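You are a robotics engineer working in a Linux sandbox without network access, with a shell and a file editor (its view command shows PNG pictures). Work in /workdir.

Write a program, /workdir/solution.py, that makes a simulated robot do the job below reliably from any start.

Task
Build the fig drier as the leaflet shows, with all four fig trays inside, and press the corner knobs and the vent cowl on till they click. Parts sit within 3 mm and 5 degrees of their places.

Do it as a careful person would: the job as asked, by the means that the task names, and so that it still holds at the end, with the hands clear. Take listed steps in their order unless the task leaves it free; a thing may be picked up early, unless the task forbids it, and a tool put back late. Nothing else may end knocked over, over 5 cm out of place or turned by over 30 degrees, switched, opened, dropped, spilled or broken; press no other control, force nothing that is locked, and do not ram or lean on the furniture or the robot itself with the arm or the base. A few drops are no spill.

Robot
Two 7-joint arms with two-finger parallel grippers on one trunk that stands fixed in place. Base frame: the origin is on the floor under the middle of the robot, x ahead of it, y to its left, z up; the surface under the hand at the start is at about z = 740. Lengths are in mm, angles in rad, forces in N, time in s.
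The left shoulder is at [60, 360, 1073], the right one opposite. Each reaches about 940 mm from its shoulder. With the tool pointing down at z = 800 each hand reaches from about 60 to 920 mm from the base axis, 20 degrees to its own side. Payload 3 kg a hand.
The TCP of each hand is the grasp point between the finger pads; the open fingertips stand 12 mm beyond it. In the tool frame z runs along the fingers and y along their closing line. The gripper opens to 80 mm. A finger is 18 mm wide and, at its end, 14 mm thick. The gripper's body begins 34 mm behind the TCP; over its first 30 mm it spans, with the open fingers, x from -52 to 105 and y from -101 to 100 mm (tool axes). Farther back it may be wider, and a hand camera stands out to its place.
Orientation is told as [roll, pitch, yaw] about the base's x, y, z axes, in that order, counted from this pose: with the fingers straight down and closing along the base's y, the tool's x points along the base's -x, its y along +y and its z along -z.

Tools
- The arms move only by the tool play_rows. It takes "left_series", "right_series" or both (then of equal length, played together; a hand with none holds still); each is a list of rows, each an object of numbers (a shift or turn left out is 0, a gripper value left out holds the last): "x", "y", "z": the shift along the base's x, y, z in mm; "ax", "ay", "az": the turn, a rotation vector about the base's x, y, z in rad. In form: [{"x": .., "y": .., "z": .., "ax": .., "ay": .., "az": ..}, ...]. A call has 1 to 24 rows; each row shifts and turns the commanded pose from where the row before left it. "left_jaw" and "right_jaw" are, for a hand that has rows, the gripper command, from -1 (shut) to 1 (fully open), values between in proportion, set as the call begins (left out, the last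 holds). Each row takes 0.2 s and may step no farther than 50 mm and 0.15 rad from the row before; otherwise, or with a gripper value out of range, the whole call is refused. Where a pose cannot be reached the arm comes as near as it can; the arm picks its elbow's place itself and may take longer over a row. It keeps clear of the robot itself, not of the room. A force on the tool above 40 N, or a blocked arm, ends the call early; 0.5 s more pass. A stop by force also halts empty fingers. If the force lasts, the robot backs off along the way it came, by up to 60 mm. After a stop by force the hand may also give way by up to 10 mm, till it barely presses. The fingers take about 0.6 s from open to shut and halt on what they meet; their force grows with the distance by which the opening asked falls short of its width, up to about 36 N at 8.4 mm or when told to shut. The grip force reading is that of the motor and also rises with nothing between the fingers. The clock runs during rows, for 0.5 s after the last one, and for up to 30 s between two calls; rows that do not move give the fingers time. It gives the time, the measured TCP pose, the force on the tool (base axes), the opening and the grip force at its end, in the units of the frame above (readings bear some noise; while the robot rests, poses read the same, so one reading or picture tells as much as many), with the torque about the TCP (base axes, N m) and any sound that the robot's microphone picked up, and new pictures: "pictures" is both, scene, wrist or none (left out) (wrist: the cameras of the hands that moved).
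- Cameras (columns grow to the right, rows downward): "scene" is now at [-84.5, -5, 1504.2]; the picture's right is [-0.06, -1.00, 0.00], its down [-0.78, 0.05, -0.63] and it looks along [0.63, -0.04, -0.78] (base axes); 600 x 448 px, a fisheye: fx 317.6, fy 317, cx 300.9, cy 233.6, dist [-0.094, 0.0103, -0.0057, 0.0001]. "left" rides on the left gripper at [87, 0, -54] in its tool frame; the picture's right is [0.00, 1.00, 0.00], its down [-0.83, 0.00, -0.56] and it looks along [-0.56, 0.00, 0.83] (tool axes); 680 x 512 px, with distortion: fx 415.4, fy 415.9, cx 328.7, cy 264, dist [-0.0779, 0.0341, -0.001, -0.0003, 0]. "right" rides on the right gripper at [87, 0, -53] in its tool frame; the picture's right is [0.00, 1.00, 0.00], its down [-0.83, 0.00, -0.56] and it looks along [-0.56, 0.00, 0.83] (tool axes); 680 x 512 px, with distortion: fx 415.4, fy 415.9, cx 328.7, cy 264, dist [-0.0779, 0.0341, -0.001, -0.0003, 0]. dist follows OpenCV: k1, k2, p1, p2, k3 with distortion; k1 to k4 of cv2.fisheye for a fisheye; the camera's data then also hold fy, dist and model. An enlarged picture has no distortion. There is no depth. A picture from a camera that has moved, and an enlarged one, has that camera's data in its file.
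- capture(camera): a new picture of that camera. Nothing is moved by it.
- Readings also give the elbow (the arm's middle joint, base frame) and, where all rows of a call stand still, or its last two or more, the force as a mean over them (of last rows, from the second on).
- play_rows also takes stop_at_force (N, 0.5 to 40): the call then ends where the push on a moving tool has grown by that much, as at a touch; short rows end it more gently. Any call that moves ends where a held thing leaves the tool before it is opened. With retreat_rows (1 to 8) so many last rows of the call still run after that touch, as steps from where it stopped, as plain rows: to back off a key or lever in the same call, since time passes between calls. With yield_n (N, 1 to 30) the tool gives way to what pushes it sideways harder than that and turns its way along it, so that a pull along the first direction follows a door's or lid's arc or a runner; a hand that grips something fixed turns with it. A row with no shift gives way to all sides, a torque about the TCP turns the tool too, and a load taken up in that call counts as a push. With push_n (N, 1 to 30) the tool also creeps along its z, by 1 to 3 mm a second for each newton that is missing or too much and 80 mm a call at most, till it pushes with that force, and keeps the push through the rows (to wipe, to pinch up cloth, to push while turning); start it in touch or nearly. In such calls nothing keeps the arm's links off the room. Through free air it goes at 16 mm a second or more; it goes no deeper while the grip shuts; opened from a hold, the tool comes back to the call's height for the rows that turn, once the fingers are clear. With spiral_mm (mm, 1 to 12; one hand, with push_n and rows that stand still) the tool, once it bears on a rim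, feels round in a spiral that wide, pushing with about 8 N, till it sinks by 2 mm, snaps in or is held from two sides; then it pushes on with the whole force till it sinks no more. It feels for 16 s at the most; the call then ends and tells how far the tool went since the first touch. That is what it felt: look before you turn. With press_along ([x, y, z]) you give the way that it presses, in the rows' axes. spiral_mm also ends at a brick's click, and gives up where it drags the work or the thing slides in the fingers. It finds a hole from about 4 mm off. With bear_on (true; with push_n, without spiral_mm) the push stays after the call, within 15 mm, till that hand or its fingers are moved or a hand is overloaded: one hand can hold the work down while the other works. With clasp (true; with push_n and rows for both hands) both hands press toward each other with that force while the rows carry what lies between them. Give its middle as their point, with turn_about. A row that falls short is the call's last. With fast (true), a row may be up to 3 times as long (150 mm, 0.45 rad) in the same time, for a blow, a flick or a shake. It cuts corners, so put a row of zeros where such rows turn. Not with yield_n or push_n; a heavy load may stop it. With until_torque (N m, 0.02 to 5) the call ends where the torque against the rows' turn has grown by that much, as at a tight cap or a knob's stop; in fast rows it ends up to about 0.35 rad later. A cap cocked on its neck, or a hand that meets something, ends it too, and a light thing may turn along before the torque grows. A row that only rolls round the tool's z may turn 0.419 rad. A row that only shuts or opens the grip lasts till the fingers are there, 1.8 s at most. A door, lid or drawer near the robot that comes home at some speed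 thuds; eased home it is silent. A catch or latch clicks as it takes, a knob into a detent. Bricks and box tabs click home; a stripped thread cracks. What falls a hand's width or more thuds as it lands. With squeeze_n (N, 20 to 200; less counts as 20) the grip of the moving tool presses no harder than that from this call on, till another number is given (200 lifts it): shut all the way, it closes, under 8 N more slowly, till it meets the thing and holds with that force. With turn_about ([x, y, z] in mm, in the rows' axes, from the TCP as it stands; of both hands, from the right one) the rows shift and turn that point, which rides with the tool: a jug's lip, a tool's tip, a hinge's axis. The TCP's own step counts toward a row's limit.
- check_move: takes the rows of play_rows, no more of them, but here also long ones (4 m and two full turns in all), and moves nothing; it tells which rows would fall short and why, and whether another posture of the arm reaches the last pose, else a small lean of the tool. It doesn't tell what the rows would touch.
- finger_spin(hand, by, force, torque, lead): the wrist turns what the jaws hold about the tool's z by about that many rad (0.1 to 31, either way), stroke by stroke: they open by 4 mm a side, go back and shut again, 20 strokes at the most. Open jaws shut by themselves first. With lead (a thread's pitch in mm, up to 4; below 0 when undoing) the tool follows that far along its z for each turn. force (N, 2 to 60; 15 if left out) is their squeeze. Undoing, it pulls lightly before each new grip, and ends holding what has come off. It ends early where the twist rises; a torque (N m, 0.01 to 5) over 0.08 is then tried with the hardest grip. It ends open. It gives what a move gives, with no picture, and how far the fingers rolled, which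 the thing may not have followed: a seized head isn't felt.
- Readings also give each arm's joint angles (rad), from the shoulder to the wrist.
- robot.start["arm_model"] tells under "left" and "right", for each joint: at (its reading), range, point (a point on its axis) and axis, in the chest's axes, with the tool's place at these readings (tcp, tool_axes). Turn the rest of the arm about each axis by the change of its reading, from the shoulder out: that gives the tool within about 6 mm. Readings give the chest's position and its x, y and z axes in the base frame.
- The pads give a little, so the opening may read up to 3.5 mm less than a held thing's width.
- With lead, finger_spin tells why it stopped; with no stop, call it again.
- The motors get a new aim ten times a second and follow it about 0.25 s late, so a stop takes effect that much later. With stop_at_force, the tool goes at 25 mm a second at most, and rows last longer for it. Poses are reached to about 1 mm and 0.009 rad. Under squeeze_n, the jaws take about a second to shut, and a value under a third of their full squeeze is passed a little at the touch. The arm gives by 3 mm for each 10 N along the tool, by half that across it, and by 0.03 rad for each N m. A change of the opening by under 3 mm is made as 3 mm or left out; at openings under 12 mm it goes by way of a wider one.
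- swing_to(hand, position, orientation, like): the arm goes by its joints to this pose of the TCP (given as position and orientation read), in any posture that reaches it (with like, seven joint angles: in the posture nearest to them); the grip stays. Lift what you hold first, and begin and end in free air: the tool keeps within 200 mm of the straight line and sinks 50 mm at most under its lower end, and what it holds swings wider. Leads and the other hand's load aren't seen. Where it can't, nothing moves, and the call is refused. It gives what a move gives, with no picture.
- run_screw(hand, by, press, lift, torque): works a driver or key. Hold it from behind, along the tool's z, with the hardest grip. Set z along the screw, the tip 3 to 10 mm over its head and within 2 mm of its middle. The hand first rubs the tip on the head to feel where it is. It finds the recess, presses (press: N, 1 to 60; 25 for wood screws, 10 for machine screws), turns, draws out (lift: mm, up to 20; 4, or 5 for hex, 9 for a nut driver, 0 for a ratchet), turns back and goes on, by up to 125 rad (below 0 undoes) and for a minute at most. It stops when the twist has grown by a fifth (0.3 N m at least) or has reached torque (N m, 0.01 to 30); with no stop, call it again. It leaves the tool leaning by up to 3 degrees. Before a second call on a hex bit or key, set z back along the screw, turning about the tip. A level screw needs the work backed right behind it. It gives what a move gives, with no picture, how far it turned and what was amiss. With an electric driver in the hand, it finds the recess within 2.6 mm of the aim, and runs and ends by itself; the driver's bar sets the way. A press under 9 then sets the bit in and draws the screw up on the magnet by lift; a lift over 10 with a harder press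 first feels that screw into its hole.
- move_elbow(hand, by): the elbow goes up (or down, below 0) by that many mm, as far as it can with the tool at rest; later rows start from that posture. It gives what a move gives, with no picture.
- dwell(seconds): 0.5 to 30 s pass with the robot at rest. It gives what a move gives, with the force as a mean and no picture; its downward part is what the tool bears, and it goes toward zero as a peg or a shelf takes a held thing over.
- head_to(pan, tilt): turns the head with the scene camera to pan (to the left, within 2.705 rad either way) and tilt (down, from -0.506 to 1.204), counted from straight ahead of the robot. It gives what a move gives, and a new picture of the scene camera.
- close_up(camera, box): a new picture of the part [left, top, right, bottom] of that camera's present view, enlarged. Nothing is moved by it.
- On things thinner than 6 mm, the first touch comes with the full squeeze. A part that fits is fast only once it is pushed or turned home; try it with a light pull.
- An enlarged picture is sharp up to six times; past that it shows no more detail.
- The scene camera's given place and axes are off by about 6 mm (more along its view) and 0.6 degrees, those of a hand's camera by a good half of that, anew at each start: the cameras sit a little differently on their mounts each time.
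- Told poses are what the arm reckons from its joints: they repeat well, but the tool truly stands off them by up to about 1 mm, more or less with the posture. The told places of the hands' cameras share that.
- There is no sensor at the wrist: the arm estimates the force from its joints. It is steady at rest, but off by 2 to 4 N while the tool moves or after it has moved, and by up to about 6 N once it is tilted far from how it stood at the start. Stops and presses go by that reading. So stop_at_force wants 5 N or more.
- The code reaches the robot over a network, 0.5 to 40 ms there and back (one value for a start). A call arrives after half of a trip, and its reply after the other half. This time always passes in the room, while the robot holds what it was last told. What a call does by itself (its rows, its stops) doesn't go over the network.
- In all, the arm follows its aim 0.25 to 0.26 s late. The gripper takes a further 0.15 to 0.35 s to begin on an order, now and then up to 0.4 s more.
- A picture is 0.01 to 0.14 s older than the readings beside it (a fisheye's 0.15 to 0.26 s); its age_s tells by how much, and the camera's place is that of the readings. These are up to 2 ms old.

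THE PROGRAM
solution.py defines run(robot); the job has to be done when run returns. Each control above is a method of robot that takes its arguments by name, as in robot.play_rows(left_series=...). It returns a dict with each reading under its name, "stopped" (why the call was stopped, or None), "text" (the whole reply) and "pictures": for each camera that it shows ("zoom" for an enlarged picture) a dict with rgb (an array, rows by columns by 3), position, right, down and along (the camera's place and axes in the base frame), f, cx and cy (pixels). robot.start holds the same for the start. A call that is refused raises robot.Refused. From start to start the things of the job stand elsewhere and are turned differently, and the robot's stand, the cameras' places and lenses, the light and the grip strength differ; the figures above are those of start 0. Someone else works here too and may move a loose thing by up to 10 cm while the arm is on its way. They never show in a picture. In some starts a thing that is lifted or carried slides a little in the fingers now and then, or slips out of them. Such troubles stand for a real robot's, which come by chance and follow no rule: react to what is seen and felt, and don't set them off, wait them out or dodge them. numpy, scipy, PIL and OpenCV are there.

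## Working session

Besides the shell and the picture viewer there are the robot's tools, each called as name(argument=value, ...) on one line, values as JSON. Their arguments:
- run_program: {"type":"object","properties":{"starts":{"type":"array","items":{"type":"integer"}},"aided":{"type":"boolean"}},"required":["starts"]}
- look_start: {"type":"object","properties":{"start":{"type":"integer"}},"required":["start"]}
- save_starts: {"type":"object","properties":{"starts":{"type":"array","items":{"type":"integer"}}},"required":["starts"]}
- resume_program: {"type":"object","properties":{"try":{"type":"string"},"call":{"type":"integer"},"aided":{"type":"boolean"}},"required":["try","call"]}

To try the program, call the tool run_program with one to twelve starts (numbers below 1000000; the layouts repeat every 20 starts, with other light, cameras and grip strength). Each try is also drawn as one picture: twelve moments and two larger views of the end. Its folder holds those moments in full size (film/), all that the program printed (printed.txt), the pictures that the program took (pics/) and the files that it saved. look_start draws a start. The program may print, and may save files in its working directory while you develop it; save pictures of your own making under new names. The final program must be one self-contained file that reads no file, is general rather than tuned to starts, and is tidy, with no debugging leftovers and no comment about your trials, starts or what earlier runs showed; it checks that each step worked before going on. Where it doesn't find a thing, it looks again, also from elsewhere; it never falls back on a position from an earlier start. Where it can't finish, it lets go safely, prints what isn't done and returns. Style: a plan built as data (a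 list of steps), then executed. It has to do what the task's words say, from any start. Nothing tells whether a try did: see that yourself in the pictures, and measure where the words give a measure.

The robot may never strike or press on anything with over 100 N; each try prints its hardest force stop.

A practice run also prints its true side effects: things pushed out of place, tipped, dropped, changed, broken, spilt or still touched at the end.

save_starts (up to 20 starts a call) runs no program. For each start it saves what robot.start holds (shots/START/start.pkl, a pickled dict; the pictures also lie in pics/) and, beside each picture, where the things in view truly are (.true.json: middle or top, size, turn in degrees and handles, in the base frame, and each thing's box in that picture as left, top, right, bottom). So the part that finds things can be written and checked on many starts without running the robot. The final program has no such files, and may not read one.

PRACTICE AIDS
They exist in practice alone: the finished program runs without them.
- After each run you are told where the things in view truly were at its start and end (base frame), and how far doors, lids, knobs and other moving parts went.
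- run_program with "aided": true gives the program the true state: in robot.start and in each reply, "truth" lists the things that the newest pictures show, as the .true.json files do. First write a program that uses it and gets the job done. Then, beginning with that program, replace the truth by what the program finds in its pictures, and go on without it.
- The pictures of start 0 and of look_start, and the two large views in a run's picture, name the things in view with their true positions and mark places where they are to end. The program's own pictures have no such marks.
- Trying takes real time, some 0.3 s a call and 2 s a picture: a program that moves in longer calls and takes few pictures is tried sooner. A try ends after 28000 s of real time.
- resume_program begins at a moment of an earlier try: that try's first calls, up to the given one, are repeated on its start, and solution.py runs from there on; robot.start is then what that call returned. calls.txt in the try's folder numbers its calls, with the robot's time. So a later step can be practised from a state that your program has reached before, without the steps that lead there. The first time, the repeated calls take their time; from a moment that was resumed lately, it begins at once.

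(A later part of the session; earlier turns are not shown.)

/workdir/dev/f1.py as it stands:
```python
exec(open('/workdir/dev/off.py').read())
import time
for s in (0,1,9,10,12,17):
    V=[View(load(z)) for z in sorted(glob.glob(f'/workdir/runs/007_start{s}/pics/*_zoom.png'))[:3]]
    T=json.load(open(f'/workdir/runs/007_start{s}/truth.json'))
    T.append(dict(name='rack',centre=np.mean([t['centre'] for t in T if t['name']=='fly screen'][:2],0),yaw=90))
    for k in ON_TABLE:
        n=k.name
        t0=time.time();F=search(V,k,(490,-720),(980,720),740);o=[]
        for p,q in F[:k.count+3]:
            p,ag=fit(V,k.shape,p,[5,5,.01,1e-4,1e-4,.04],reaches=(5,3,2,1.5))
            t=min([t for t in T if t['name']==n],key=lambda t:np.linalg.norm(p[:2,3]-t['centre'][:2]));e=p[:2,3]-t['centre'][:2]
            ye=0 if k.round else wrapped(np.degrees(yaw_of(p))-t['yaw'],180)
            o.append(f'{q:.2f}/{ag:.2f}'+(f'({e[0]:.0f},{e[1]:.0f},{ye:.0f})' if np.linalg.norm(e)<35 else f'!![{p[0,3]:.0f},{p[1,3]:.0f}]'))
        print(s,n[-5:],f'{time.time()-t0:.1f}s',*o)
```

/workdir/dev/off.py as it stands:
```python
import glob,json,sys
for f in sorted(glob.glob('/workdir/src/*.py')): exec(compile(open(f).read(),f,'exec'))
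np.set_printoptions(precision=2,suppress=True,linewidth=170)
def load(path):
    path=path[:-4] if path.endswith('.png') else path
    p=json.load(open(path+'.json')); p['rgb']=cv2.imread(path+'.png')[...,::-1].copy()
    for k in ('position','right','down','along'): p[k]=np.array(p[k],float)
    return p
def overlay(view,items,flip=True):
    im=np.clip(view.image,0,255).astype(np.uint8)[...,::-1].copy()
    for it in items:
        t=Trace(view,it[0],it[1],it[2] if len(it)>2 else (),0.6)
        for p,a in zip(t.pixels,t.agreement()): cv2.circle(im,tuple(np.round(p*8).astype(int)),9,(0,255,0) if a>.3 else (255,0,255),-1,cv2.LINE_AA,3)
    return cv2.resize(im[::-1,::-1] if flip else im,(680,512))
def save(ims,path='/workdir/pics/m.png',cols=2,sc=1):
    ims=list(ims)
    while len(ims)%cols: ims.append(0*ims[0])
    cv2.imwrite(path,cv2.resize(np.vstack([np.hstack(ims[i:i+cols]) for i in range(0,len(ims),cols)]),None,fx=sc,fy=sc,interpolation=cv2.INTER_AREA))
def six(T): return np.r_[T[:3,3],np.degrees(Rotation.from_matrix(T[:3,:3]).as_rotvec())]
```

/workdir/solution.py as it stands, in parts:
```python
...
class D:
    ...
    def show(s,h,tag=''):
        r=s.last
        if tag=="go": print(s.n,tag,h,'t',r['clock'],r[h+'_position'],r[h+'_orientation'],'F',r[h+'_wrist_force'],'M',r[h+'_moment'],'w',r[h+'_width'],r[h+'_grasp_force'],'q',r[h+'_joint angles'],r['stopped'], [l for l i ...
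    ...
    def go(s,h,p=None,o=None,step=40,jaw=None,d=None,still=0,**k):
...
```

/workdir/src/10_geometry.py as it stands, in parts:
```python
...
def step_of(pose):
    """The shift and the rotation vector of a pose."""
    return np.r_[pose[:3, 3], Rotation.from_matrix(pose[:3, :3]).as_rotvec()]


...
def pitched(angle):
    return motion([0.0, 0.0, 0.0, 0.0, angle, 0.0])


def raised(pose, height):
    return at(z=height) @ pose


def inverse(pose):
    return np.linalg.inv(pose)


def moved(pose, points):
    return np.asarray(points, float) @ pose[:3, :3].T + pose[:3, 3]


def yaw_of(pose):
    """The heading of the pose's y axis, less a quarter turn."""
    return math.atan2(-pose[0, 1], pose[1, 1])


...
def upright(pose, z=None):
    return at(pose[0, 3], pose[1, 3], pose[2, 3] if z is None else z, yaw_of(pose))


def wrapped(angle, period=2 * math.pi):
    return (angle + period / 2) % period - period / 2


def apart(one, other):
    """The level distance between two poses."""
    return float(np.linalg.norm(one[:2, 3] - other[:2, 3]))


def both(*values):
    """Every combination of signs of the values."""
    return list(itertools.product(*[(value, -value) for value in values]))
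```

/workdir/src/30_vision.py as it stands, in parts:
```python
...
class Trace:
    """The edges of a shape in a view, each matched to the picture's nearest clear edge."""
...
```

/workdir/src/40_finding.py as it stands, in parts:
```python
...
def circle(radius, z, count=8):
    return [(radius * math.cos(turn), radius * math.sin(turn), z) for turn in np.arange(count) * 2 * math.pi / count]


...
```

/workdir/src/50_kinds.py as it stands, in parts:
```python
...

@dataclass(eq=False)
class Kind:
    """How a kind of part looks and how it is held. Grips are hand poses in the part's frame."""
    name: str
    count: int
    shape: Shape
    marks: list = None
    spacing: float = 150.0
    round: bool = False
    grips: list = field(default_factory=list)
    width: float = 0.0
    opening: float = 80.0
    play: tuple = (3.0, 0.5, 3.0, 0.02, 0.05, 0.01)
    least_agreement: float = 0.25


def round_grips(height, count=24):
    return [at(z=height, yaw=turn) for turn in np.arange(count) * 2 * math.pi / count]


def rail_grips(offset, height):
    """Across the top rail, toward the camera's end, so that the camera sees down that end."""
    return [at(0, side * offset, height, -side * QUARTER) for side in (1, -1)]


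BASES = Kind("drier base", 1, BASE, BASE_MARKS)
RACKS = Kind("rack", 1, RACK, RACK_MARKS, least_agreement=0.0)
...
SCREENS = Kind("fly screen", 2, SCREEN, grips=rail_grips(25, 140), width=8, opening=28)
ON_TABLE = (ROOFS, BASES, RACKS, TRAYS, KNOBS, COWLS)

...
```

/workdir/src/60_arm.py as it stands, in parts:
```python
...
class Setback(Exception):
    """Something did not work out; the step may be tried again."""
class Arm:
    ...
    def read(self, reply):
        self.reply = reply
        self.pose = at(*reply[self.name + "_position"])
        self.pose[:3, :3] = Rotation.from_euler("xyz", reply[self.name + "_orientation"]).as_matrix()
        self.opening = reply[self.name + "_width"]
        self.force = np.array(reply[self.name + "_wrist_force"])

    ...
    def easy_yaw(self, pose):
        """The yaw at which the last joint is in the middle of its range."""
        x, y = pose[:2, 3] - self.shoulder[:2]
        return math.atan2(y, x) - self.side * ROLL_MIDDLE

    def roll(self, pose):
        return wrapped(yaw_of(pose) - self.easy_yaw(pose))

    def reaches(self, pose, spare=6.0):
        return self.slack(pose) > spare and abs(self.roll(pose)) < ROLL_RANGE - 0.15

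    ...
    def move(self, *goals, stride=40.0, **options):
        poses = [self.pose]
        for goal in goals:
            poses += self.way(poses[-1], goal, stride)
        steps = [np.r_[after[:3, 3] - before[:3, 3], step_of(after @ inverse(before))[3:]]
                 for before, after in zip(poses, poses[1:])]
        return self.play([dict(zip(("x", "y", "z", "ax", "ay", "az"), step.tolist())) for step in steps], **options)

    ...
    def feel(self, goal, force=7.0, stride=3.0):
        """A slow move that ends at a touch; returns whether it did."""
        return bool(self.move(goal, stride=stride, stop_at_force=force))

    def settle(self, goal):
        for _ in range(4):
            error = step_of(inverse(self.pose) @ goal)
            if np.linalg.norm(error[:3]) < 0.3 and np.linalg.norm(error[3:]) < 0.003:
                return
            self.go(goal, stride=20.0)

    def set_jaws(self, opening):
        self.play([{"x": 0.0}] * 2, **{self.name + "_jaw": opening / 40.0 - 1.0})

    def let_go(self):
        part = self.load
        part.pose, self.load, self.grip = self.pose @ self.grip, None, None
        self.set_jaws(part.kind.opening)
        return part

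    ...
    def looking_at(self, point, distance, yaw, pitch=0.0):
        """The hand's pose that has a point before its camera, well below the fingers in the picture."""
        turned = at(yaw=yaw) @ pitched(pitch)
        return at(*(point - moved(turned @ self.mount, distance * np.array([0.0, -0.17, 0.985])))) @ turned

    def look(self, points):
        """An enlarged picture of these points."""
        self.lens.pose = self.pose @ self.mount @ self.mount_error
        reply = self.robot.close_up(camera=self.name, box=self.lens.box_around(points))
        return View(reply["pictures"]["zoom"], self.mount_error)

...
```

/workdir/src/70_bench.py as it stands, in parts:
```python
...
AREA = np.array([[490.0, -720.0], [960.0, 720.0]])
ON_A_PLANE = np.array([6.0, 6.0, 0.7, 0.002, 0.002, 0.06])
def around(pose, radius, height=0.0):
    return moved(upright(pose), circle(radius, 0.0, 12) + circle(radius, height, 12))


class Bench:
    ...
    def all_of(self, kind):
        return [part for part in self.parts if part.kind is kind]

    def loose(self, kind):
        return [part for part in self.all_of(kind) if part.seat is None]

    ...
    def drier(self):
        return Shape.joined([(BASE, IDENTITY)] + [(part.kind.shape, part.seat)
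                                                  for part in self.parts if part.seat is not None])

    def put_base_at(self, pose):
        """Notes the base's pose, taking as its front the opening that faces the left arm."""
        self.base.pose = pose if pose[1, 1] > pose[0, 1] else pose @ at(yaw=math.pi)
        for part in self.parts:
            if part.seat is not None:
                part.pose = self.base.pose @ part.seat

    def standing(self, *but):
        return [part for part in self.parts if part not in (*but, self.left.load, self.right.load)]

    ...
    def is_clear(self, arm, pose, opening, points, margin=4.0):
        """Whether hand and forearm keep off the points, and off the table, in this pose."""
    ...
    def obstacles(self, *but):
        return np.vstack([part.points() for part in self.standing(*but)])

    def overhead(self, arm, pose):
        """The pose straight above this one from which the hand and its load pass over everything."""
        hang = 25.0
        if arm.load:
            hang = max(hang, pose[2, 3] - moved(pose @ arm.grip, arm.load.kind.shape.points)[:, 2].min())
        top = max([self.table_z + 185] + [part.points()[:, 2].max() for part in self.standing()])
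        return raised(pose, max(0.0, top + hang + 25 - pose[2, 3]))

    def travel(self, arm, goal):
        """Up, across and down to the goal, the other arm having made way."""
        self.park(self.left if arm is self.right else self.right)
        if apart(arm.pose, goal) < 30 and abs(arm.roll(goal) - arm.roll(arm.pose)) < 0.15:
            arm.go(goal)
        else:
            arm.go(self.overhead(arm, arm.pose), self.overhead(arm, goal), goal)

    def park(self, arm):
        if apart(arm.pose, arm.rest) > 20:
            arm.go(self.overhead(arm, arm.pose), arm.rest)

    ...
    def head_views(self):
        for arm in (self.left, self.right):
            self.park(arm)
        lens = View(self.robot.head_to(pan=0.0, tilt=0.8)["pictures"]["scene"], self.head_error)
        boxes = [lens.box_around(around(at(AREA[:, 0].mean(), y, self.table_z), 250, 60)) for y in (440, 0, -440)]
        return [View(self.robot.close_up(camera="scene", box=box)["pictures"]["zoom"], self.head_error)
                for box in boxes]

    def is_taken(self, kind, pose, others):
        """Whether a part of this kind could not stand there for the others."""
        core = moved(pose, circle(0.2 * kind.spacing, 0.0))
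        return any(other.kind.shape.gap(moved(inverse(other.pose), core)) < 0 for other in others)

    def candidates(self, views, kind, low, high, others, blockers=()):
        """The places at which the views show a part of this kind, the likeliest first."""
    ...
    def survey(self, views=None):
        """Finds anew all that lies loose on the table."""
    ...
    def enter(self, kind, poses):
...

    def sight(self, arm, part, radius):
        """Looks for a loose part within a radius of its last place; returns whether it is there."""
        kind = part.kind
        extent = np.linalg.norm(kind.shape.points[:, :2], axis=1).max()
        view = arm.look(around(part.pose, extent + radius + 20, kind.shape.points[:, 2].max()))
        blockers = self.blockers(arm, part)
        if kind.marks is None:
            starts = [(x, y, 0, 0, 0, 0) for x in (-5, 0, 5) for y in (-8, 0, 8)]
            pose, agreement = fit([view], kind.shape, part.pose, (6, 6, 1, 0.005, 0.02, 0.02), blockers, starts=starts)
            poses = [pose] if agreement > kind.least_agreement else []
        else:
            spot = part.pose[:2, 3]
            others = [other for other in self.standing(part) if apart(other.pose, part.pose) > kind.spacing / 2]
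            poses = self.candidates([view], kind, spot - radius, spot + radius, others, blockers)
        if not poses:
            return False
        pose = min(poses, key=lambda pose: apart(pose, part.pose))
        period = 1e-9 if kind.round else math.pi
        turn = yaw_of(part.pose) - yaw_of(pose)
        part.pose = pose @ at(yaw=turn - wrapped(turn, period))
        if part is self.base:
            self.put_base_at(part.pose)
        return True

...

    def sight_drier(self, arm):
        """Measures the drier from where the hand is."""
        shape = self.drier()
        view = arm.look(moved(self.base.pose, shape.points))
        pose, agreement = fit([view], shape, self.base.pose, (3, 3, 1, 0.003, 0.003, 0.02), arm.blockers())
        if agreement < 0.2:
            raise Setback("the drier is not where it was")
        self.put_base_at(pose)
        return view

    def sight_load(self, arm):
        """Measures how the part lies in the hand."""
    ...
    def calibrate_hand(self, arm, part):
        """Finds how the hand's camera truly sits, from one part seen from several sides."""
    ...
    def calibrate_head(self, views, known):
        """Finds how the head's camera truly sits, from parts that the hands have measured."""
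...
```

```bash
cd /workdir && python3 - <<'EOF'
p='/workdir/src/50_kinds.py'; s=open(p).read()
s=s.replace("""    least_agreement: float = 0.25
""","""    least_agreement: float = 0.25
    least_merit: float = 0.1
    room: float = 10.0
    entry: float = 0.0
""")
a=s.index('BASES = Kind'); b=s.index('ON_TABLE =')
s=s[:a]+'''ROUND_PLAY = (1.0, 0.5, 1.0, 0.01, 0.05, 1e-4)
BASES = Kind("drier base", 1, BASE, BASE_MARKS)
RACKS = Kind("rack", 1, RACK, RACK_MARKS, least_agreement=0.1, least_merit=0.04)
ROOFS = Kind("drier roof", 1, ROOF, ROOF_MARKS, grips=round_grips(22.5, 2), width=36, opening=60,
             play=(1.0, 0.5, 2.0, 0.02, 0.05, 0.05), entry=PEG_ABOVE)
TRAYS = Kind("fig tray", 4, TRAY, TRAY_MARKS, 100, width=TRAY_WALL, opening=28, play=(3.0, 0.5, 3.0, 0.05, 0.05, 0.02),
             grips=[at(0, side * (TRAY_DEPTH - TRAY_WALL) / 2, 17, yaw) for side in (1, -1) for yaw in (0, math.pi)])
KNOBS = Kind("corner knob", 4, KNOB, KNOB_MARKS, 24, True, round_grips(15), 22, 42, ROUND_PLAY,
             least_merit=0.2, room=55, entry=PEG_ABOVE - ROOF_HEIGHT)
COWLS = Kind("vent cowl", 1, COWL, COWL_MARKS, 40, True, round_grips(28), 42, 62, ROUND_PLAY,
             least_merit=0.12, room=45, entry=10.0)
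FRAMES = Kind("side frame", 2, FRAME, grips=rail_grips(30, 136), width=16, opening=40, least_agreement=0.2,
              entry=PEG_BELOW)
SCREENS = Kind("fly screen", 2, SCREEN, grips=rail_grips(25, 140), width=8, opening=28, least_agreement=0.2,
               entry=FRAME_HEIGHT)
'''+s[b:]
s=s.replace('''

@dataclass(eq=False)
class Part:''','''
# Where the parts belong, in the base's frame; its +y is the front.
EAVES = BASE_HEIGHT + FRAME_HEIGHT
FRAME_SEATS = [at(POST_X, 0, BASE_HEIGHT, math.pi), at(-POST_X, 0, BASE_HEIGHT)]
BACK_SEAT, FRONT_SEAT = (at(0, y, BASE_HEIGHT, QUARTER) for y in (-GROOVE_Y, GROOVE_Y))
TRAY_SEATS = [at(z=BASE_HEIGHT + top) for top in RUNNER_TOPS]
ROOF_SEAT = at(z=EAVES)
KNOB_SEATS = [at(x, y, EAVES + ROOF_HEIGHT) for x, y in both(POST_X, POST_Y)]
COWL_SEAT = at(z=EAVES + COLLAR_TOP - COWLS.entry)


@dataclass(eq=False)
class Part:''',1)
s=s.replace("\n\n\n# Where the parts","\n\n# Where the parts")
open(p,'w').write(s)
p='/workdir/src/70_bench.py'; s=open(p).read()
a=s.index('    def sight(self'); b=s.index('    def sight_drier')
s=s[:a]+'''    def view_of(self, arm, part, radius):
        points = part.kind.shape.points
        return arm.look(around(part.pose, np.linalg.norm(points[:, :2], axis=1).max() + radius, points[:, 2].max()))

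    def note(self, part, pose):
        """Notes a part's new pose, turned as like the old one as its symmetry allows."""
        turn = yaw_of(part.pose) - yaw_of(pose)
        part.pose = pose @ at(yaw=turn if part.kind.round else turn - wrapped(turn, math.pi))
        if part is self.base:
            self.put_base_at(part.pose)

    def sight(self, arm, part, slip=0.0):
        """Measures a loose part at its last place; returns whether it is still there."""
        kind, view = part.kind, self.view_of(arm, part, 15)
        spread = ON_A_PLANE if kind.marks else (6, 6, 1, 0.005, 0.02, 0.02)
        starts = [(x, y, 0, 0, 0, 0) for x in {-slip, 0, slip} for y in {-slip, 0, slip}]
        pose, agreement = fit([view], kind.shape, part.pose, spread, self.blockers(arm, part), starts=starts)
        if agreement > kind.least_agreement:
            self.note(part, pose)
        return agreement > kind.least_agreement

    def visit(self, arm, part, yaw=0.0):
        """Looks for a loose part from high up, where it is seen even if it has been moved."""
        kind, spot = part.kind, part.pose[:2, 3]
        self.travel(arm, self.overhead(arm, at(*part.pose[:3, 3], yaw) @ at(x=-60)))
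        if not kind.marks:
            return self.sight(arm, part, 6.0)
        others = [other for other in self.standing(part) if apart(other.pose, part.pose) > kind.spacing / 2]
        poses = self.candidates([self.view_of(arm, part, 135)], kind, spot - 125, spot + 125, others,
                                self.blockers(arm, part))
        if poses:
            self.note(part, min(poses, key=lambda pose: apart(pose, part.pose)))
        return bool(poses)

'''+s[b:]
open(p,'w').write(s)
EOF
cat > src/80_builder.py <<'EOF'
# ---------------------------------------------------------------- the job

TILTS = (0.0, 0.1, -0.1, 0.2, -0.2, 0.3, -0.3, 0.4, -0.4, 0.5, -0.5)
NUDGES = [(0.0, 0.0), (0.0, 0.0), (0.8, 0.0), (-0.8, 0.0), (0.0, 0.8), (0.0, -0.8),
          (0.8, 0.8), (-0.8, -0.8), (0.8, -0.8), (-0.8, 0.8)]
TRAY_START, TRAY_RELEASE = 152.0, 42.0  # the tray's middle before the drier's, as it is lined up and let go
FINGER_BACK = 54.5                      # from the grasp point to the back of a fully open finger


def seatings(kind, seat):
    """The poses in which a part fills its seat."""
    count = 24 if kind.round else 1 if kind is FRAMES else 2
    return [seat @ at(yaw=turn) for turn in np.arange(count) * 2 * math.pi / count]


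def approach(kind):
    """The shifts from its seat at which a part begins and ends its way in while it is held."""
    if kind is TRAYS:
        return at(y=TRAY_START), at(y=TRAY_RELEASE)
    return at(z=kind.entry + 8), IDENTITY


class Builder(Bench):
    def __init__(self, robot):
        super().__init__(robot)
        self.measured = []
        self.known_area = None

    def find(self, kind):
        """The loose parts of a kind; looks for them if none is known."""
        if not self.loose(kind):
            self.survey()
        if not self.loose(kind):
            self.sweep(kind)
        if not self.loose(kind):
            raise Setback(f"no {kind.name} was found")
        return self.loose(kind)

    def sweep(self, kind):
        """Looks over the table with the hands' cameras for what the head's does not show."""
        for arm, y, yaw in ((self.right, -440, 0), (self.right, -200, 0), (self.right, -560, 0.8),
                            (self.left, 0, -0.5), (self.left, 230, 0), (self.left, 480, 0)):
            for x in (700, 500):
                if len(self.all_of(kind)) == kind.count:
                    return
                self.travel(arm, at(x, y, 1040, yaw))
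                view = arm.look(around(at(x + 100, y, self.table_z), 400))
                self.enter(kind, self.candidates([view], kind, *AREA, self.standing(), arm.blockers()))

    # Getting ready

    def calibrate(self, hand, kind):
        arm = getattr(self, hand)
        part = max(self.find(kind), key=lambda part: arm.slack(part.pose))
        if not self.visit(arm, part):
            self.survey()
            raise Setback(f"the {kind.name} is not where it was")
        self.calibrate_hand(arm, part)
        self.measured.append(part)

    def take_stock(self):
        self.table_z = float(np.mean([part.pose[2, 3] for part in self.measured]))
        self.parts = []
        self.survey(self.calibrate_head(self.head_views(), self.measured))
        for kind in ON_TABLE:
            if len(self.all_of(kind)) < kind.count:
                self.sweep(kind)
            if not self.all_of(kind):
                raise Setback(f"no {kind.name} was found")
        points = self.obstacles()
        self.known_area = np.array([points[:, :2].min(0), points[:, :2].max(0)])

    # Choosing how to take a part

    def pickings(self, arm, part, tilts=(0.0,), obstacles=None):
        """The grips by which the arm can take the part where it lies."""
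        points = self.obstacles(part) if obstacles is None else obstacles
        for tilt in tilts:
            for grip in part.kind.grips:
                grip = raised(grip, 6 * abs(tilt)) @ pitched(tilt)
                pose = part.pose @ grip
                if arm.reaches(pose) and self.is_clear(arm, pose, part.kind.opening, points):
                    yield grip

    @staticmethod
    def placings(arm, kind, base, seat, grip, spare=6.0):
        """The poses on the base in which the arm can seat a part that it holds by this grip."""
        return [pose for pose in seatings(kind, seat)
                if (kind is not TRAYS or (pose @ grip)[1, 3] > 0)
                and all(arm.reaches(base @ shift @ pose @ grip, spare) for shift in approach(kind))]

    def best_option(self, kind, seat):
        """The arm, part and grip by which a part goes straight from where it lies to the seat."""
        options = []
        for arm in (self.left,) if kind is TRAYS else (self.right, self.left):
            for part in self.find(kind):
                for grip in self.pickings(arm, part):
                    pose = part.pose @ grip
                    placings = self.placings(arm, kind, self.base.pose, seat, grip)
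                    if placings:
                        slack = min(arm.slack(pose), max(arm.slack(self.base.pose @ end @ grip) for end in placings))
                        cost = 10 * abs(arm.roll(pose) + arm.side * -ROLL_MIDDLE) - min(slack, 40)
                        options.append((cost + 0.02 * apart(part.pose, self.base.pose), arm, part, grip))
        return min(options, key=lambda option: option[0])[1:] if options else None

    # Taking and putting down

    def is_still_there(self, arm, part, grip):
        """Looks at the part from above; returns whether it lies as was thought."""
        before = part.pose
        if not self.visit(arm, part, yaw_of(before @ grip)):
            self.parts.remove(part) if part.kind.marks else None
            self.survey()
            return False
        return apart(before, part.pose) < 12 and abs(wrapped(yaw_of(before) - yaw_of(part.pose))) < 0.15

    def pick(self, arm, part, grip):
        kind, before = part.kind, part.pose
        arm.set_jaws(kind.opening)
        arm.go(self.overhead(arm, part.pose @ grip), raised(part.pose @ grip, 35))
        if not self.sight(arm, part) or apart(before, part.pose) > 6:
            raise Setback(f"the {kind.name} is not where it was")
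        goal = part.pose @ grip
        arm.settle(raised(goal, 22))
        if arm.feel(goal, 8, stride=5) and arm.pose[2, 3] > goal[2, 3] + 2:
            raise Setback(f"the fingers met something beside the {kind.name}")
        arm.settle(goal)
        arm.set_jaws(0)
        if abs(arm.opening - kind.width) > 4:
            arm.set_jaws(kind.opening)
            raise Setback(f"the fingers missed the {kind.name}")
        arm.load, arm.grip = part, inverse(grip)
        arm.go(raised(arm.pose, 30), stride=10)
        self.sight_load(arm)

    def take(self, kind, seat):
        """Picks up a part for this seat; returns the arm that holds it."""
        for arm in (self.left, self.right):
            if arm.load and arm.load.kind is kind:
                return arm
        for _ in range(8):
            option = self.best_option(kind, seat)
            if option is None:
                self.bring_nearer(kind, seat)
            elif self.is_still_there(*option):
                self.pick(*option)
                return option[0]
        raise Setback(f"no {kind.name} could be taken")

    def put_down(self, arm, spot):
        self.travel(arm, raised(spot, 12) @ inverse(arm.grip))
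        self.sight_load(arm)
        goal = spot @ inverse(arm.grip)
        arm.settle(raised(goal, 5))
        arm.feel(raised(goal, -2), 5, stride=1.5)
        part = arm.let_go()
        part.pose = upright(part.pose, spot[2, 3])
        arm.go(raised(arm.pose, 35), stride=15)

    def free_spots(self, part, keep_off=()):
        """Places on the table for a part, the nearest first, that keep clear of the base's coming poses."""
        kind, (low, high) = part.kind, self.known_area
        others = self.standing(part)
        points = self.obstacles(part)
        spots = [at(x, y, self.table_z, yaw) for x in np.arange(low[0], high[0], 15) for y in np.arange(low[1], high[1], 15)
                 for yaw in ((0.0,) if kind.round else (0.0, QUARTER))]
        for spot in sorted(spots, key=lambda spot: apart(spot, part.pose)):
            outline = moved(spot, kind.shape.points[::3])
            if ((outline[:, :2] > low) & (outline[:, :2] < high)).all() \
                    and all(BASE.gap(moved(inverse(pose), outline)) > kind.room + 10 for pose in keep_off) \
                    and not self.is_taken(kind, spot, others) \
                    and kind.shape.gap(moved(inverse(spot), points)) > (35 if kind.round else 15):
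                yield spot

    def shift(self, part, spots):
        """Sets a part down at the first of the spots to which one of the arms can carry it."""
        points = self.obstacles(part)
        holds = [(arm, grip) for tilt in TILTS for arm in (self.right, self.left)
                 for grip in self.pickings(arm, part, (tilt,), points)][:12]
        for spot in spots if holds else ():
            for (arm, grip), pose in itertools.product(holds, seatings(part.kind, spot)):
                if arm.reaches(pose @ grip, 15) and self.is_clear(arm, pose @ grip, part.kind.opening, points) \
                        and abs(arm.roll(pose @ grip) - arm.roll(part.pose @ grip)) < (0.6 if part.kind.round else 9):
                    if self.is_still_there(arm, part, grip):
                        self.pick(arm, part, grip)
                        self.put_down(arm, pose)
                    return True
        return False

    def bring_nearer(self, kind, seat):
        """Moves a part to a place from which an arm can take it to the seat."""
        def serves(spot):
            stand_in = Part(kind, spot)
            return any(self.placings(arm, kind, self.base.pose, seat, grip) for arm in (self.right, self.left)
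                       for grip in self.pickings(arm, stand_in, obstacles=points))

        for part in sorted(self.find(kind), key=lambda part: apart(part.pose, self.base.pose)):
            points = self.obstacles(part)
            if kind.round:
                spots = [self.base.pose @ ROOF_SEAT @ at(x, y, ROOF_HEIGHT) for x, y in ((62, 0), (-62, 0), (0, 54), (0, -54))]
                spots.sort(key=lambda spot: spot[0, 3])
            else:
                spots = self.free_spots(part, [self.base.pose])
            if kind.marks and self.shift(part, filter(serves, spots)):
                return
        raise Setback(f"no {kind.name} can be reached")

    # The base

    def is_workable(self, base, spare):
        """Whether the right arm reaches all that it has to build on a base in this pose."""
        jobs = [(FRAMES, seat) for seat in FRAME_SEATS] + [(SCREENS, BACK_SEAT), (SCREENS, FRONT_SEAT), (ROOFS, ROOF_SEAT)]
        return all(any(self.placings(self.right, kind, base, seat, grip, spare) for grip in kind.grips)
                   for kind, seat in jobs)

    def track(self, site):
        """The base's poses on its straight way to the site."""
        return [at(*(share * (site - self.base.pose)[:3, 3])) @ self.base.pose for share in np.linspace(0, 1, 9)]

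    def in_the_way(self, site, spare):
        backs = [inverse(pose) for pose in self.track(site)]
        found = []
        for part in self.standing(self.base):
            if apart(part.pose, site) < 300 or apart(part.pose, self.base.pose) < 300:
                points = part.points()[::2]
                gaps = [BASE.gap(moved(back, points)) for back in backs]
                if min(gaps) < min(spare, gaps[0] - 1) or gaps[-1] < part.kind.room + spare - 8:
                    found.append(part)
        return found

    def choose_site(self):
        """The handiest place to build at, and the parts that have to make way for it."""
        base, options = self.base.pose, []
        depth = base[0, 3] - self.base.points()[:, 0].min()
        edge = self.known_area[0, 0] + depth
        for x, y in itertools.product(np.arange(edge - 30, 760, 10), base[1, 3] + np.arange(-120, 121, 10)):
            site = at(x, y, base[2, 3], yaw_of(base))
            beyond = sum(self.right.slack(site @ raised(seat, 30)) < 15 for seat in KNOB_SEATS)
            options.append((apart(site, base) + 5 * max(0.0, edge - x) + 50 * beyond, site))
        best = (math.inf, None, [])
        for cost, site in sorted(options, key=lambda option: option[0]):
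            if cost < best[0] and self.is_workable(site, 22):
                hindrances = self.in_the_way(site, 12)
                cost += sum(250 if part.kind in (TRAYS, KNOBS, COWLS) else math.inf for part in hindrances)
                if cost < best[0]:
                    best = (cost, site, hindrances)
        if best[1] is None:
            raise Setback("there is no room to build the drier")
        return best[1:]

    def press_point(self, site):
        """An arm and its pose on the base, in the base's frame, for drawing the base to the site."""
        base, points = self.base.pose, self.obstacles(self.base)
        for tilt, lead, arm in itertools.product(TILTS, (15, 40), (self.right, self.left)):
            for turn in (0, 0.4, -0.4, 0.8, -0.8, math.pi):
                yaw = arm.easy_yaw(base) + arm.side * ROLL_MIDDLE
                pose = at(*base[:3, 3], yaw) @ at(-lead, 0, BASE_HEIGHT + 12.4 + 6 * abs(tilt), turn) @ pitched(tilt)
                hold = inverse(base) @ pose
                if all(arm.reaches(place @ hold, 15) and self.is_clear(arm, place @ hold, 80, points, 10)
                       for place in self.track(site)):
                    return arm, hold
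        raise Setback("the base cannot be reached")

    def draw_base(self, site):
        """Presses the open fingers on the base and slides it to the site."""
        arm, hold = self.press_point(site)
        before = self.base.pose
        arm.set_jaws(80)
        self.travel(arm, raised(before @ hold, 45))
        if not self.sight(arm, self.base) or apart(before, self.base.pose) > 10:
            return
        arm.go(raised(self.base.pose @ hold, 8))
        if not arm.feel(raised(self.base.pose @ hold, -6), 6, stride=2):
            raise Setback("the fingers did not meet the base")
        arm.go(raised(arm.pose, -20 * GIVE), stride=2)
        shift = (site - self.base.pose)[:3, 3] * (1, 1, 0)
        arm.go(at(*shift) @ arm.pose, stride=10)
        arm.go(raised(arm.pose, 40), stride=10)
        self.put_base_at(at(*shift) @ self.base.pose)

    def site_base(self):
        """Draws the base to where both arms reach all of the drier, after clearing the way."""
        drawn = False
        for _ in range(10):
            if not self.visit(max((self.left, self.right), key=lambda arm: arm.slack(self.base.pose)), self.base):
                self.survey()
                continue
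            site, hindrances = self.choose_site()
            near = apart(site, self.base.pose) < (30 if drawn else 5)
            if near and self.is_workable(self.base.pose, 12) and not self.in_the_way(self.base.pose, 4):
                return
            for part in hindrances:
                if not self.shift(part, self.free_spots(part, self.track(site))):
                    raise Setback(f"there is no room for the {part.kind.name}")
            if not hindrances:
                self.draw_base(site)
                drawn = True
        raise Setback("the base is not within reach")

    # Building

    def line_up(self, arm, seat):
        """Brings the held part before its seat and measures both; returns the part's pose on the base."""
        kind = arm.load.kind
        placings = self.placings(arm, kind, self.base.pose, seat, inverse(arm.grip), 2)
        if not placings:
            raise Setback(f"the {kind.name} cannot be brought to its place")
        pose = min(placings, key=lambda pose: abs(arm.roll(self.base.pose @ pose @ inverse(arm.grip)) - arm.side * ROLL_MIDDLE))
        start = approach(kind)[0] @ pose
        for height in (30, 0) if apart(arm.pose @ arm.grip, self.base.pose @ start) > 10 else (0,):
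            self.travel(arm, raised(self.base.pose @ start, height) @ inverse(arm.grip))
            self.sight_load(arm)
            self.sight_drier(arm)
        return pose

    def offset(self, arm, pose):
        """Where the held part is from a pose on the base, along the base's axes."""
        return (inverse(self.base.pose) @ arm.pose @ arm.grip)[:3, 3] - pose[:3, 3]

    def lower_in(self, arm, seat, engaged):
        """Lowers the held part until it is in by so many mm; returns the hand's pose with it seated."""
        kind = arm.load.kind
        for nudge in NUDGES:
            pose = self.line_up(arm, seat)
            goal = self.base.pose @ at(*nudge) @ pose @ inverse(arm.grip)
            arm.go(raised(goal, kind.entry + 4))
            arm.settle(raised(goal, kind.entry + 2))
            arm.feel(raised(goal, kind.entry - engaged - 1), 6, stride=1.5)
            if self.offset(arm, pose)[2] < kind.entry - engaged + 1:
                return goal
            arm.go(raised(arm.pose, 8), stride=8)
        raise Setback(f"the {kind.name} does not go in")

    def release(self, arm, seat):
        part = arm.let_go()
        arm.go(raised(arm.pose, 30), stride=10)
        return part

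    def confirm(self, arm, part, seat):
        """Looks whether a part sits in its seat, and notes it as built in."""
        shape = self.drier()
        self.travel(arm, self.overhead(arm, arm.looking_at(moved(self.base.pose @ seat, (0, 0, 10)), 300, yaw_of(arm.pose))))
        part.seat = seat
        view = self.sight_drier(arm)
        guess = self.base.pose @ seat
        pose, agreement = fit([view], part.kind.shape, guess, (2, 2, 2, 0.02, 0.02, 0.02),
                              arm.blockers() + [(shape, self.base.pose)])
        error = step_of(inverse(guess) @ pose)
        return error, agreement

    def stand_in(self, kind, seat):
        """Lowers a side frame, a screen or the roof into its seat."""
        arm = self.take(kind, seat)
        goal = self.lower_in(arm, seat, 6)
        rest = 3.5 if kind is SCREENS else -1.0
        for _ in range(4):
            arm.feel(raised(goal, rest), 10, stride=4)
            if arm.pose[2, 3] < goal[2, 3] + max(rest, 0) + 1.2:
                break
        else:
            arm.go(raised(goal, kind.entry + 8), stride=10)
            raise Setback(f"the {kind.name} jams")
        self.confirm(arm, self.release(arm, seat), seat)

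    def slide_in(self, seat):
        """Slides a tray in on its runners as far as the hand goes, then pushes it to the middle."""
        arm = self.take(TRAYS, seat)
        pose = self.line_up(arm, raised(seat, 4))
        arm.settle(self.base.pose @ at(y=TRAY_START - 6) @ pose @ inverse(arm.grip))
        goal = self.base.pose @ at(y=TRAY_RELEASE) @ pose @ inverse(arm.grip)
        if arm.feel(goal, 7, stride=5) and apart(arm.pose, goal) > 4:
            arm.go(self.base.pose @ at(y=TRAY_START) @ pose @ inverse(arm.grip), stride=10)
            raise Setback("the tray catches on the frames")
        arm.feel(raised(goal, -4), 5, stride=1.5)
        part = arm.let_go()
        hand = inverse(self.base.pose) @ arm.pose
        arm.go(raised(arm.pose, 18), stride=9)
        self.push_tray(arm, part, seat, yaw_of(hand))

    def push_tray(self, arm, part, seat, yaw):
        def behind(distance, height=0.0):
            return self.base.pose @ at(0, distance + TRAY_DEPTH / 2 + FINGER_BACK, seat[2, 3] + 18 + height, yaw)

        arm.go(behind(TRAY_RELEASE + 8, 18), stride=20)
        arm.set_jaws(80)
        arm.go(behind(TRAY_RELEASE + 8), stride=10)
        aim = 5.0
        for _ in range(4):
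            arm.feel(behind(aim), 8, stride=4)
            reached = (inverse(self.base.pose) @ arm.pose)[1, 3] - TRAY_DEPTH / 2 - FINGER_BACK
            arm.go(behind(aim + 4), behind(aim + 4, 70), stride=15)
            shape = self.drier()
            view = self.sight_drier(arm)
            guess = self.base.pose @ at(y=max(reached, 0)) @ seat
            pose, agreement = fit([view], TRAY, guess, (1.5, 4, 0.5, 0.003, 0.003, 0.02),
                                  arm.blockers() + [(shape, self.base.pose)])
            out = (inverse(self.base.pose) @ pose)[1, 3]
            if agreement < TRAYS.least_agreement:
                raise Setback("the tray is not on its runners")
            if out < 0.8:
                part.seat, part.pose = seat, pose
                arm.go(behind(60, 70))
                return
            arm.go(behind(aim + 4), stride=15)
            aim = reached - out - 0.5
        raise Setback("the tray does not go in")

    def press_on(self, kind, seat):
        """Presses a knob or the cowl home until it clicks."""
        arm = self.take(kind, seat)
        goal = self.lower_in(arm, seat, 3)
        clicked = arm.clicked()
        for force in (10, 20, 30):
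            if not clicked:
                arm.move(raised(arm.pose, -force * GIVE - max(0, arm.pose[2, 3] - goal[2, 3])), stride=2, stop_at_force=30)
                clicked = arm.clicked()
        arm.go(raised(arm.pose, max(0.0, arm.force[2]) * GIVE))
        self.confirm(arm, self.release(arm, seat), seat)

    def finish(self):
        for arm in (self.left, self.right):
            self.park(arm)


EOF
cat > src/90_plan.py <<'EOF'
# ---------------------------------------------------------------- the plan

TRIES = 4
PLAN = [
    ("find the parts", Builder.survey),
    ("calibrate the right hand's camera", Builder.calibrate, "right", ROOFS),
    ("calibrate the left hand's camera", Builder.calibrate, "left", TRAYS),
    ("take stock of the parts", Builder.take_stock),
    ("draw the base within reach", Builder.site_base),
    *((f"peg side frame {number} into the base", Builder.stand_in, FRAMES, seat)
      for number, seat in enumerate(FRAME_SEATS, 1)),
    ("slide the back screen down", Builder.stand_in, SCREENS, BACK_SEAT),
    *((f"slide fig tray {number} in", Builder.slide_in, seat) for number, seat in enumerate(TRAY_SEATS, 1)),
    ("slide the front screen down", Builder.stand_in, SCREENS, FRONT_SEAT),
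    ("set the roof on the pegs", Builder.stand_in, ROOFS, ROOF_SEAT),
    *((f"press corner knob {number} on", Builder.press_on, KNOBS, seat) for number, seat in enumerate(KNOB_SEATS, 1)),
    ("press the vent cowl in", Builder.press_on, COWLS, COWL_SEAT),
    ("take the hands clear", Builder.finish),
]


def carry_out(builder, name, action, *arguments):
    """Tries a step a few times; returns whether it was done."""
    for _ in range(TRIES):
        try:
            action(builder, *arguments)
            return True
        except (Setback, builder.robot.Refused) as trouble:
            print(f"{name}: {trouble}")
    return False


def run(robot):
    builder = Builder(robot)
    for number, step in enumerate(PLAN):
        if not carry_out(builder, *step):
            print("Not done: " + "; ".join(name for name, *_ in PLAN[number:]))
            return
    print("The fig drier is built.")
EOF
cat > dev/trace.py <<'EOF'


# ======================= development tracer (never part of the final program)
import pickle, os, sys, traceback, time as _time
np.set_printoptions(precision=2, suppress=True, linewidth=200)
_L = open('log.txt', 'w')
_S = dict(calls=0, pics=0, truth={}, last=None, builder=None)
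def log(*a):
    print(_S['calls'], *a, file=_L); _L.flush()
def six(T):
    s = step_of(T); return np.r_[s[:3], np.degrees(s[3:])]
def who(n=2, k=3):
    f = sys._getframe(n); out = []
    while f and len(out) < k:
        if f.f_code.co_name not in ('play', 'move', 'call', '<lambda>', 'wrapped_', '<listcomp>', 'fit', '_fit', '<genexpr>'): out.append(f.f_code.co_name)
        f = f.f_back
    return '<'.join(out)
class Spy:
    def __init__(s, r): s.r = r; s.start = r.start; s.Refused = r.Refused
    def __getattr__(s, name):
        def call(**k):
            r = getattr(s.r, name)(**k); _S['calls'] += 1
            if r.get('truth'): _S['last'] = r['truth']
            if name == 'play_rows':
                h = 'left' if 'left_series' in k else 'right'; rows = k[h + '_series']
                d = np.array([sum(q.get(c, 0) for q in rows) for c in 'xyz'])
                extra = [l for l in r['text'].split('\n') if l.split(':')[0] not in r or 'sound' in l.lower() or 'click' in l.lower()]
                log(who(), h[0], f"t{r['clock']}", len(rows), d, '->', r[h + '_position'], r[h + '_orientation'], 'F', r[h + '_wrist_force'], 'w', r[h + '_width'], ('STOP ' + r['stopped'][:110]) if r['stopped'] else '', extra or '')
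            return r
        return call
def draw(sights, poses, tag):
    ims = []
    for (view, shape, blockers), pose in zip(sights, poses):
        im = np.ascontiguousarray(np.asarray(view.picture['rgb'], np.uint8)[..., ::-1]); t = Trace(view, shape, pose, blockers, 0.6)
        if len(t.pixels) == 0 and len(sights) > 1: continue
        for p, a in zip(t.pixels, t.agreement()): cv2.circle(im, tuple(np.round(p * 8).astype(int)), 9, (0, 255, 0) if a > .3 else (255, 0, 255), -1, cv2.LINE_AA, 3)
        ims.append(im[::-1, ::-1] if im.shape[1] == 680 else im)
    if ims: cv2.imwrite(f"o{_S['calls']:04d}_{tag}.jpg", ims[0], [cv2.IMWRITE_JPEG_QUALITY, 85])
_adjust, _fit0 = adjust, fit
def name_of(shape): return next((k for k, v in globals().items() if v is shape and k.isupper()), 'DRIER')
def near_truth(shape, pose):
    n = {'BASE': 'drier base', 'DRIER': 'drier base', 'ROOF': 'drier roof', 'TRAY': 'fig tray', 'KNOB': 'corner knob', 'COWL': 'vent cowl', 'FRAME': 'side frame', 'SCREEN': 'fly screen'}.get(name_of(shape))
    T = [t for t in _S['last'] or [] if t['name'] == n]
    if not T: return ''
    c = moved(pose, (6.5, 0, 0)) if n == 'side frame' else pose[:3, 3]
    t = min(T, key=lambda t: np.linalg.norm(c - (*t['centre'][:2], t['foot_top_z'][0])))
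    return f"true {t['centre'][:2]} z{t['foot_top_z'][0]} yaw{t['yaw']} tilt{t['tilt']}"
def _fit(views, shape, guess, spread, blockers=(), reaches=COARSE, starts=(None,)):
    pose, q = _fit0(views, shape, guess, spread, blockers, reaches, starts)
    w = who(1, 2)
    if 'survey' not in w or q > 9:
        log('  fit', w, name_of(shape), f'q={q:.2f}', six(pose), 'd', six(inverse(guess) @ pose), near_truth(shape, pose))
        if len(views) == 1 and 'calibrate' not in w: draw([(views[0], shape, blockers)], [pose], name_of(shape))
    return pose, q
def adjust_(sights, place, spread, reaches=COARSE, start=None):
    u, q = _adjust(sights, place, spread, reaches, start)
    if sys._getframe(1).f_code.co_name not in ('fit', '<listcomp>'):
        log('  adjust', who(1, 2), name_of(sights[0][1]), f'q={q:.2f}', np.r_[u[:3], np.degrees(u[3:])], six(place(u)[0]), near_truth(sights[0][1], place(u)[0]))
        draw(sights, place(u), 'held_' + name_of(sights[0][1]))
    return u, q
fit, adjust = _fit, adjust_
_KINDS = {k.name: k for k in (*ON_TABLE, FRAMES, SCREENS)}
def plain(x, memo):
    if isinstance(x, Kind): return ('kind', x.name)
    if isinstance(x, Part): return ('part', id(x), {k: plain(v, memo) for k, v in vars(x).items()})
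    if isinstance(x, list): return [plain(v, memo) for v in x]
    return x
def live(x, memo):
    if isinstance(x, tuple) and x and isinstance(x[0], str) and x[0] == 'kind': return _KINDS[x[1]]
    if isinstance(x, tuple) and x and isinstance(x[0], str) and x[0] == 'part': return memo.setdefault(x[1], Part(**{k: live(v, memo) for k, v in x[2].items()}))
    if isinstance(x, list): return [live(v, memo) for v in x]
    return x
def dump(b, number):
    st = dict(number=number, calls=_S['calls'], b={k: plain(v, {}) for k, v in vars(b).items() if k not in ('robot', 'left', 'right')})
    for h in ('left', 'right'):
        a = getattr(b, h); st[h] = {k: plain(v, {}) for k, v in vars(a).items() if k not in ('robot', 'reply', 'lens')}; st[h + 'pic'] = a.lens.picture; st[h + 'reply'] = {k: v for k, v in a.reply.items() if k != 'pictures'}
    pickle.dump(st, open(f'state{number:02d}.pkl', 'wb'))
def restore(robot, path):
    st = pickle.load(open(path, 'rb')); memo = {}
    robot.start = {**st['leftreply'], 'pictures': {h: st[h + 'pic'] for h in ('left', 'right')}}
    b = Builder(robot); vars(b).update({k: live(v, memo) for k, v in st['b'].items()})
    for h in ('left', 'right'): vars(getattr(b, h)).update({k: live(v, memo) for k, v in st[h].items()})
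    _S['calls'] = st['calls']; return b, st['number']
_print = print
def print(*a, **k):
    _print(*a, **k)
    if 'file' not in k: log('!!!', *a)
def run(robot):
    robot = Spy(robot); t0 = _time.time()
    builder, first = restore(robot, RESUME) if RESUME else (Builder(robot), 0)
    try:
        for number, step in list(enumerate(PLAN))[first:]:
            dump(builder, number); log('=====', number, step[0], f'{_time.time() - t0:.0f}s')
            if number >= STOP: break
            ok = carry_out(builder, *step)
            if number in (0, 3):
                for p in builder.parts: log('   part', p.kind.name, six(p.pose)[[0, 1, 2, 5]], near_truth(p.kind.shape, p.pose))
                log('   mounts', six(builder.left.mount_error), six(builder.right.mount_error), six(builder.head_error))
            if not ok:
                print('FAILED at', number, step[0]); break
        else: print('built')
    except Exception:
        print(traceback.format_exc()[-900:])
EOF
cat > dev/mk.sh <<'EOF'
#!/bin/bash
# usage: mk.sh [stop step] [state file]   |  mk.sh final
cd /workdir
if [ "$1" = final ]; then cat src/*.py > solution.py; else
( cat src/*.py dev/trace.py; echo "STOP = ${1:-99}"; if [ -n "$2" ]; then echo "RESUME = '/workdir/$2'"; else echo "RESUME = None"; fi ) > solution.py; fi
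python3 -m py_compile solution.py && rm -rf __pycache__
EOF
chmod +x dev/mk.sh; dev/mk.sh 8; python3 dev/f1.py | grep -E 'cowl|knob'
```

```text
0  knob 0.2s 0.98/0.58(-8,4,0) 0.91/0.53(-7,-0,0) 0.85/0.64(-13,5,0) 0.41/0.41!![843,119] 0.35/0.36!![605,155] 0.30/0.32!![538,-371] 0.30/0.53!![804,297]
0  cowl 0.2s 0.98/0.30(-11,7,0) 0.87/0.26!![948,-6] 0.65/0.19!![501,415] 0.65/0.22!![928,368]
1  knob 0.2s 0.98/0.60(-2,18,0) 0.98/0.66(-1,15,0) 0.98/0.75(-2,15,0) 0.98/0.57(-2,15,0) 0.33/0.34!![633,144] 0.32/0.50!![922,389] 0.31/0.35!![543,-365]
1  cowl 0.2s 0.98/0.40(-10,18,0) 0.63/0.30!![607,625] 0.63/0.19!![743,-449] 0.52/0.27!![874,44]
9  knob 0.1s 0.98/0.74(9,6,0) 0.98/0.79(9,5,0) 0.98/0.81(7,5,0) 0.98/0.76(9,5,0) 0.41/0.46!![910,442] 0.37/0.47!![708,383] 0.37/0.30!![577,-281]
9  cowl 0.2s 0.97/0.34(1,11,0) 0.46/0.19!![978,142] 0.42/0.20!![673,-372] 0.41/0.17!![692,-514]
10  knob 0.2s 0.98/0.76(-1,-20,0) 0.98/0.80(-1,-21,0) 0.98/0.79(0,-19,0) 0.96/0.80(0,-19,0) 0.42/0.25!![907,-576] 0.40/0.26!![689,-86] 0.39/0.27!![691,186]
10  cowl 0.2s 0.91/0.39(-9,-17,0) 0.64/0.23!![950,280] 0.57/0.20!![932,477] 0.54/0.21!![932,425]
12  knob 0.2s 0.98/0.80(-0,1,0) 0.98/0.79(-0,1,0) 0.98/0.82(-0,1,0) 0.46/0.82(-4,2,0) 0.41/0.27!![539,-326] 0.39/0.24!![692,-147] 0.38/0.40!![630,19]
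12  cowl 0.2s 0.98/0.43(-4,4,0) 0.68/0.23!![952,63] 0.55/0.30!![964,185] 0.54/0.17!![968,268]
17  knob 0.1s 0.98/0.56(-8,11,0) 0.98/0.60(-9,14,0) 0.98/0.64(-11,12,0) 0.91/0.45(-10,6,0) 0.35/0.39!![661,649] 0.35/0.33!![545,-218] 0.33/0.36!![878,-533]
17  cowl 0.2s 0.98/0.45(-15,11,0) 0.80/0.28!![955,375] 0.68/0.28!![954,307] 0.64/0.29!![972,507]
```

run_program(starts=[0], aided=true)

```text
start 0: the program ran to its end; ended at 334 s after 242 calls; force stops 0; side effects: drier back is still touched; picture: runs/009_start0/film.png
truly, at the start (base frame, mm): drier base middle [759.0, -65.0, 749.0], turned 7.0 degrees; side frame middle [835.0, -236.0, 835.0], turned 90.0 degrees; side frame middle [835.0, -384.0, 835.0], turned -90.0 degrees; fly screen middle [835.0, -280.0, 815.0], turned 0.0 degrees; fly screen middle [835.0, -330.0, 815.0], turned 0.0 degrees; fig tray middle [616.0, 154.0, 749.0], turned -85.0 degrees; fig tray middle [615.0, 377.0, 749.0], turned 173.0 degrees; fig tray middle [798.0, 152.0, 749.0], turned 106.0 degrees; fig tray middle [828.0, 343.0, 749.0], turned -160.0 degrees; drier roof middle [623.0, -284.0, 752.0], turned -89.0 degrees; corner knob middle [552.0, -106.0, 750.0], turned -34.0 degrees; corner knob middle [921.0, -467.0, 750.0], turned 43.0 degrees; corner knob middle [580.0, -500.0, 750.0], turned 2.0 degrees; corner knob middle [827.0, -459.0, 750.0], turned 3.0 degrees; vent cowl middle [624.0, -561.0, 758.0], turned 54.0 degrees
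truly, at the end (base frame, mm): drier base middle [703.0, -74.0, 749.0], turned 15.0 degrees; side frame middle [628.0, -94.0, 831.0], turned -165.0 degrees; side frame middle [779.0, -54.0, 831.0], turned 15.0 degrees; fly screen middle [720.0, -125.0, 1026.0], turned 5.0 degrees; fly screen middle [835.0, -330.0, 815.0], turned 0.0 degrees; fig tray middle [616.0, 154.0, 749.0], turned -85.0 degrees; fig tray middle [615.0, 377.0, 749.0], turned 173.0 degrees; fig tray middle [798.0, 152.0, 749.0], turned 106.0 degrees; fig tray middle [828.0, 343.0, 749.0], turned -160.0 degrees; drier roof middle [624.0, -290.0, 752.0], turned -91.0 degrees; corner knob middle [628.0, -442.0, 750.0], turned -95.0 degrees; corner knob middle [921.0, -467.0, 750.0], turned 43.0 degrees; corner knob middle [827.0, -459.0, 750.0], turned 3.0 degrees; vent cowl middle [624.0, -561.0, 758.0], turned 54.0 degrees
draw the base within reach: the corner knob is not where it was
slide the back screen down: the fly screen jams
slide the back screen down: the fly screen jams
slide the back screen down: the fly screen jams
slide the back screen down: the fly screen jams
FAILED at 7 slide the back screen down
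```

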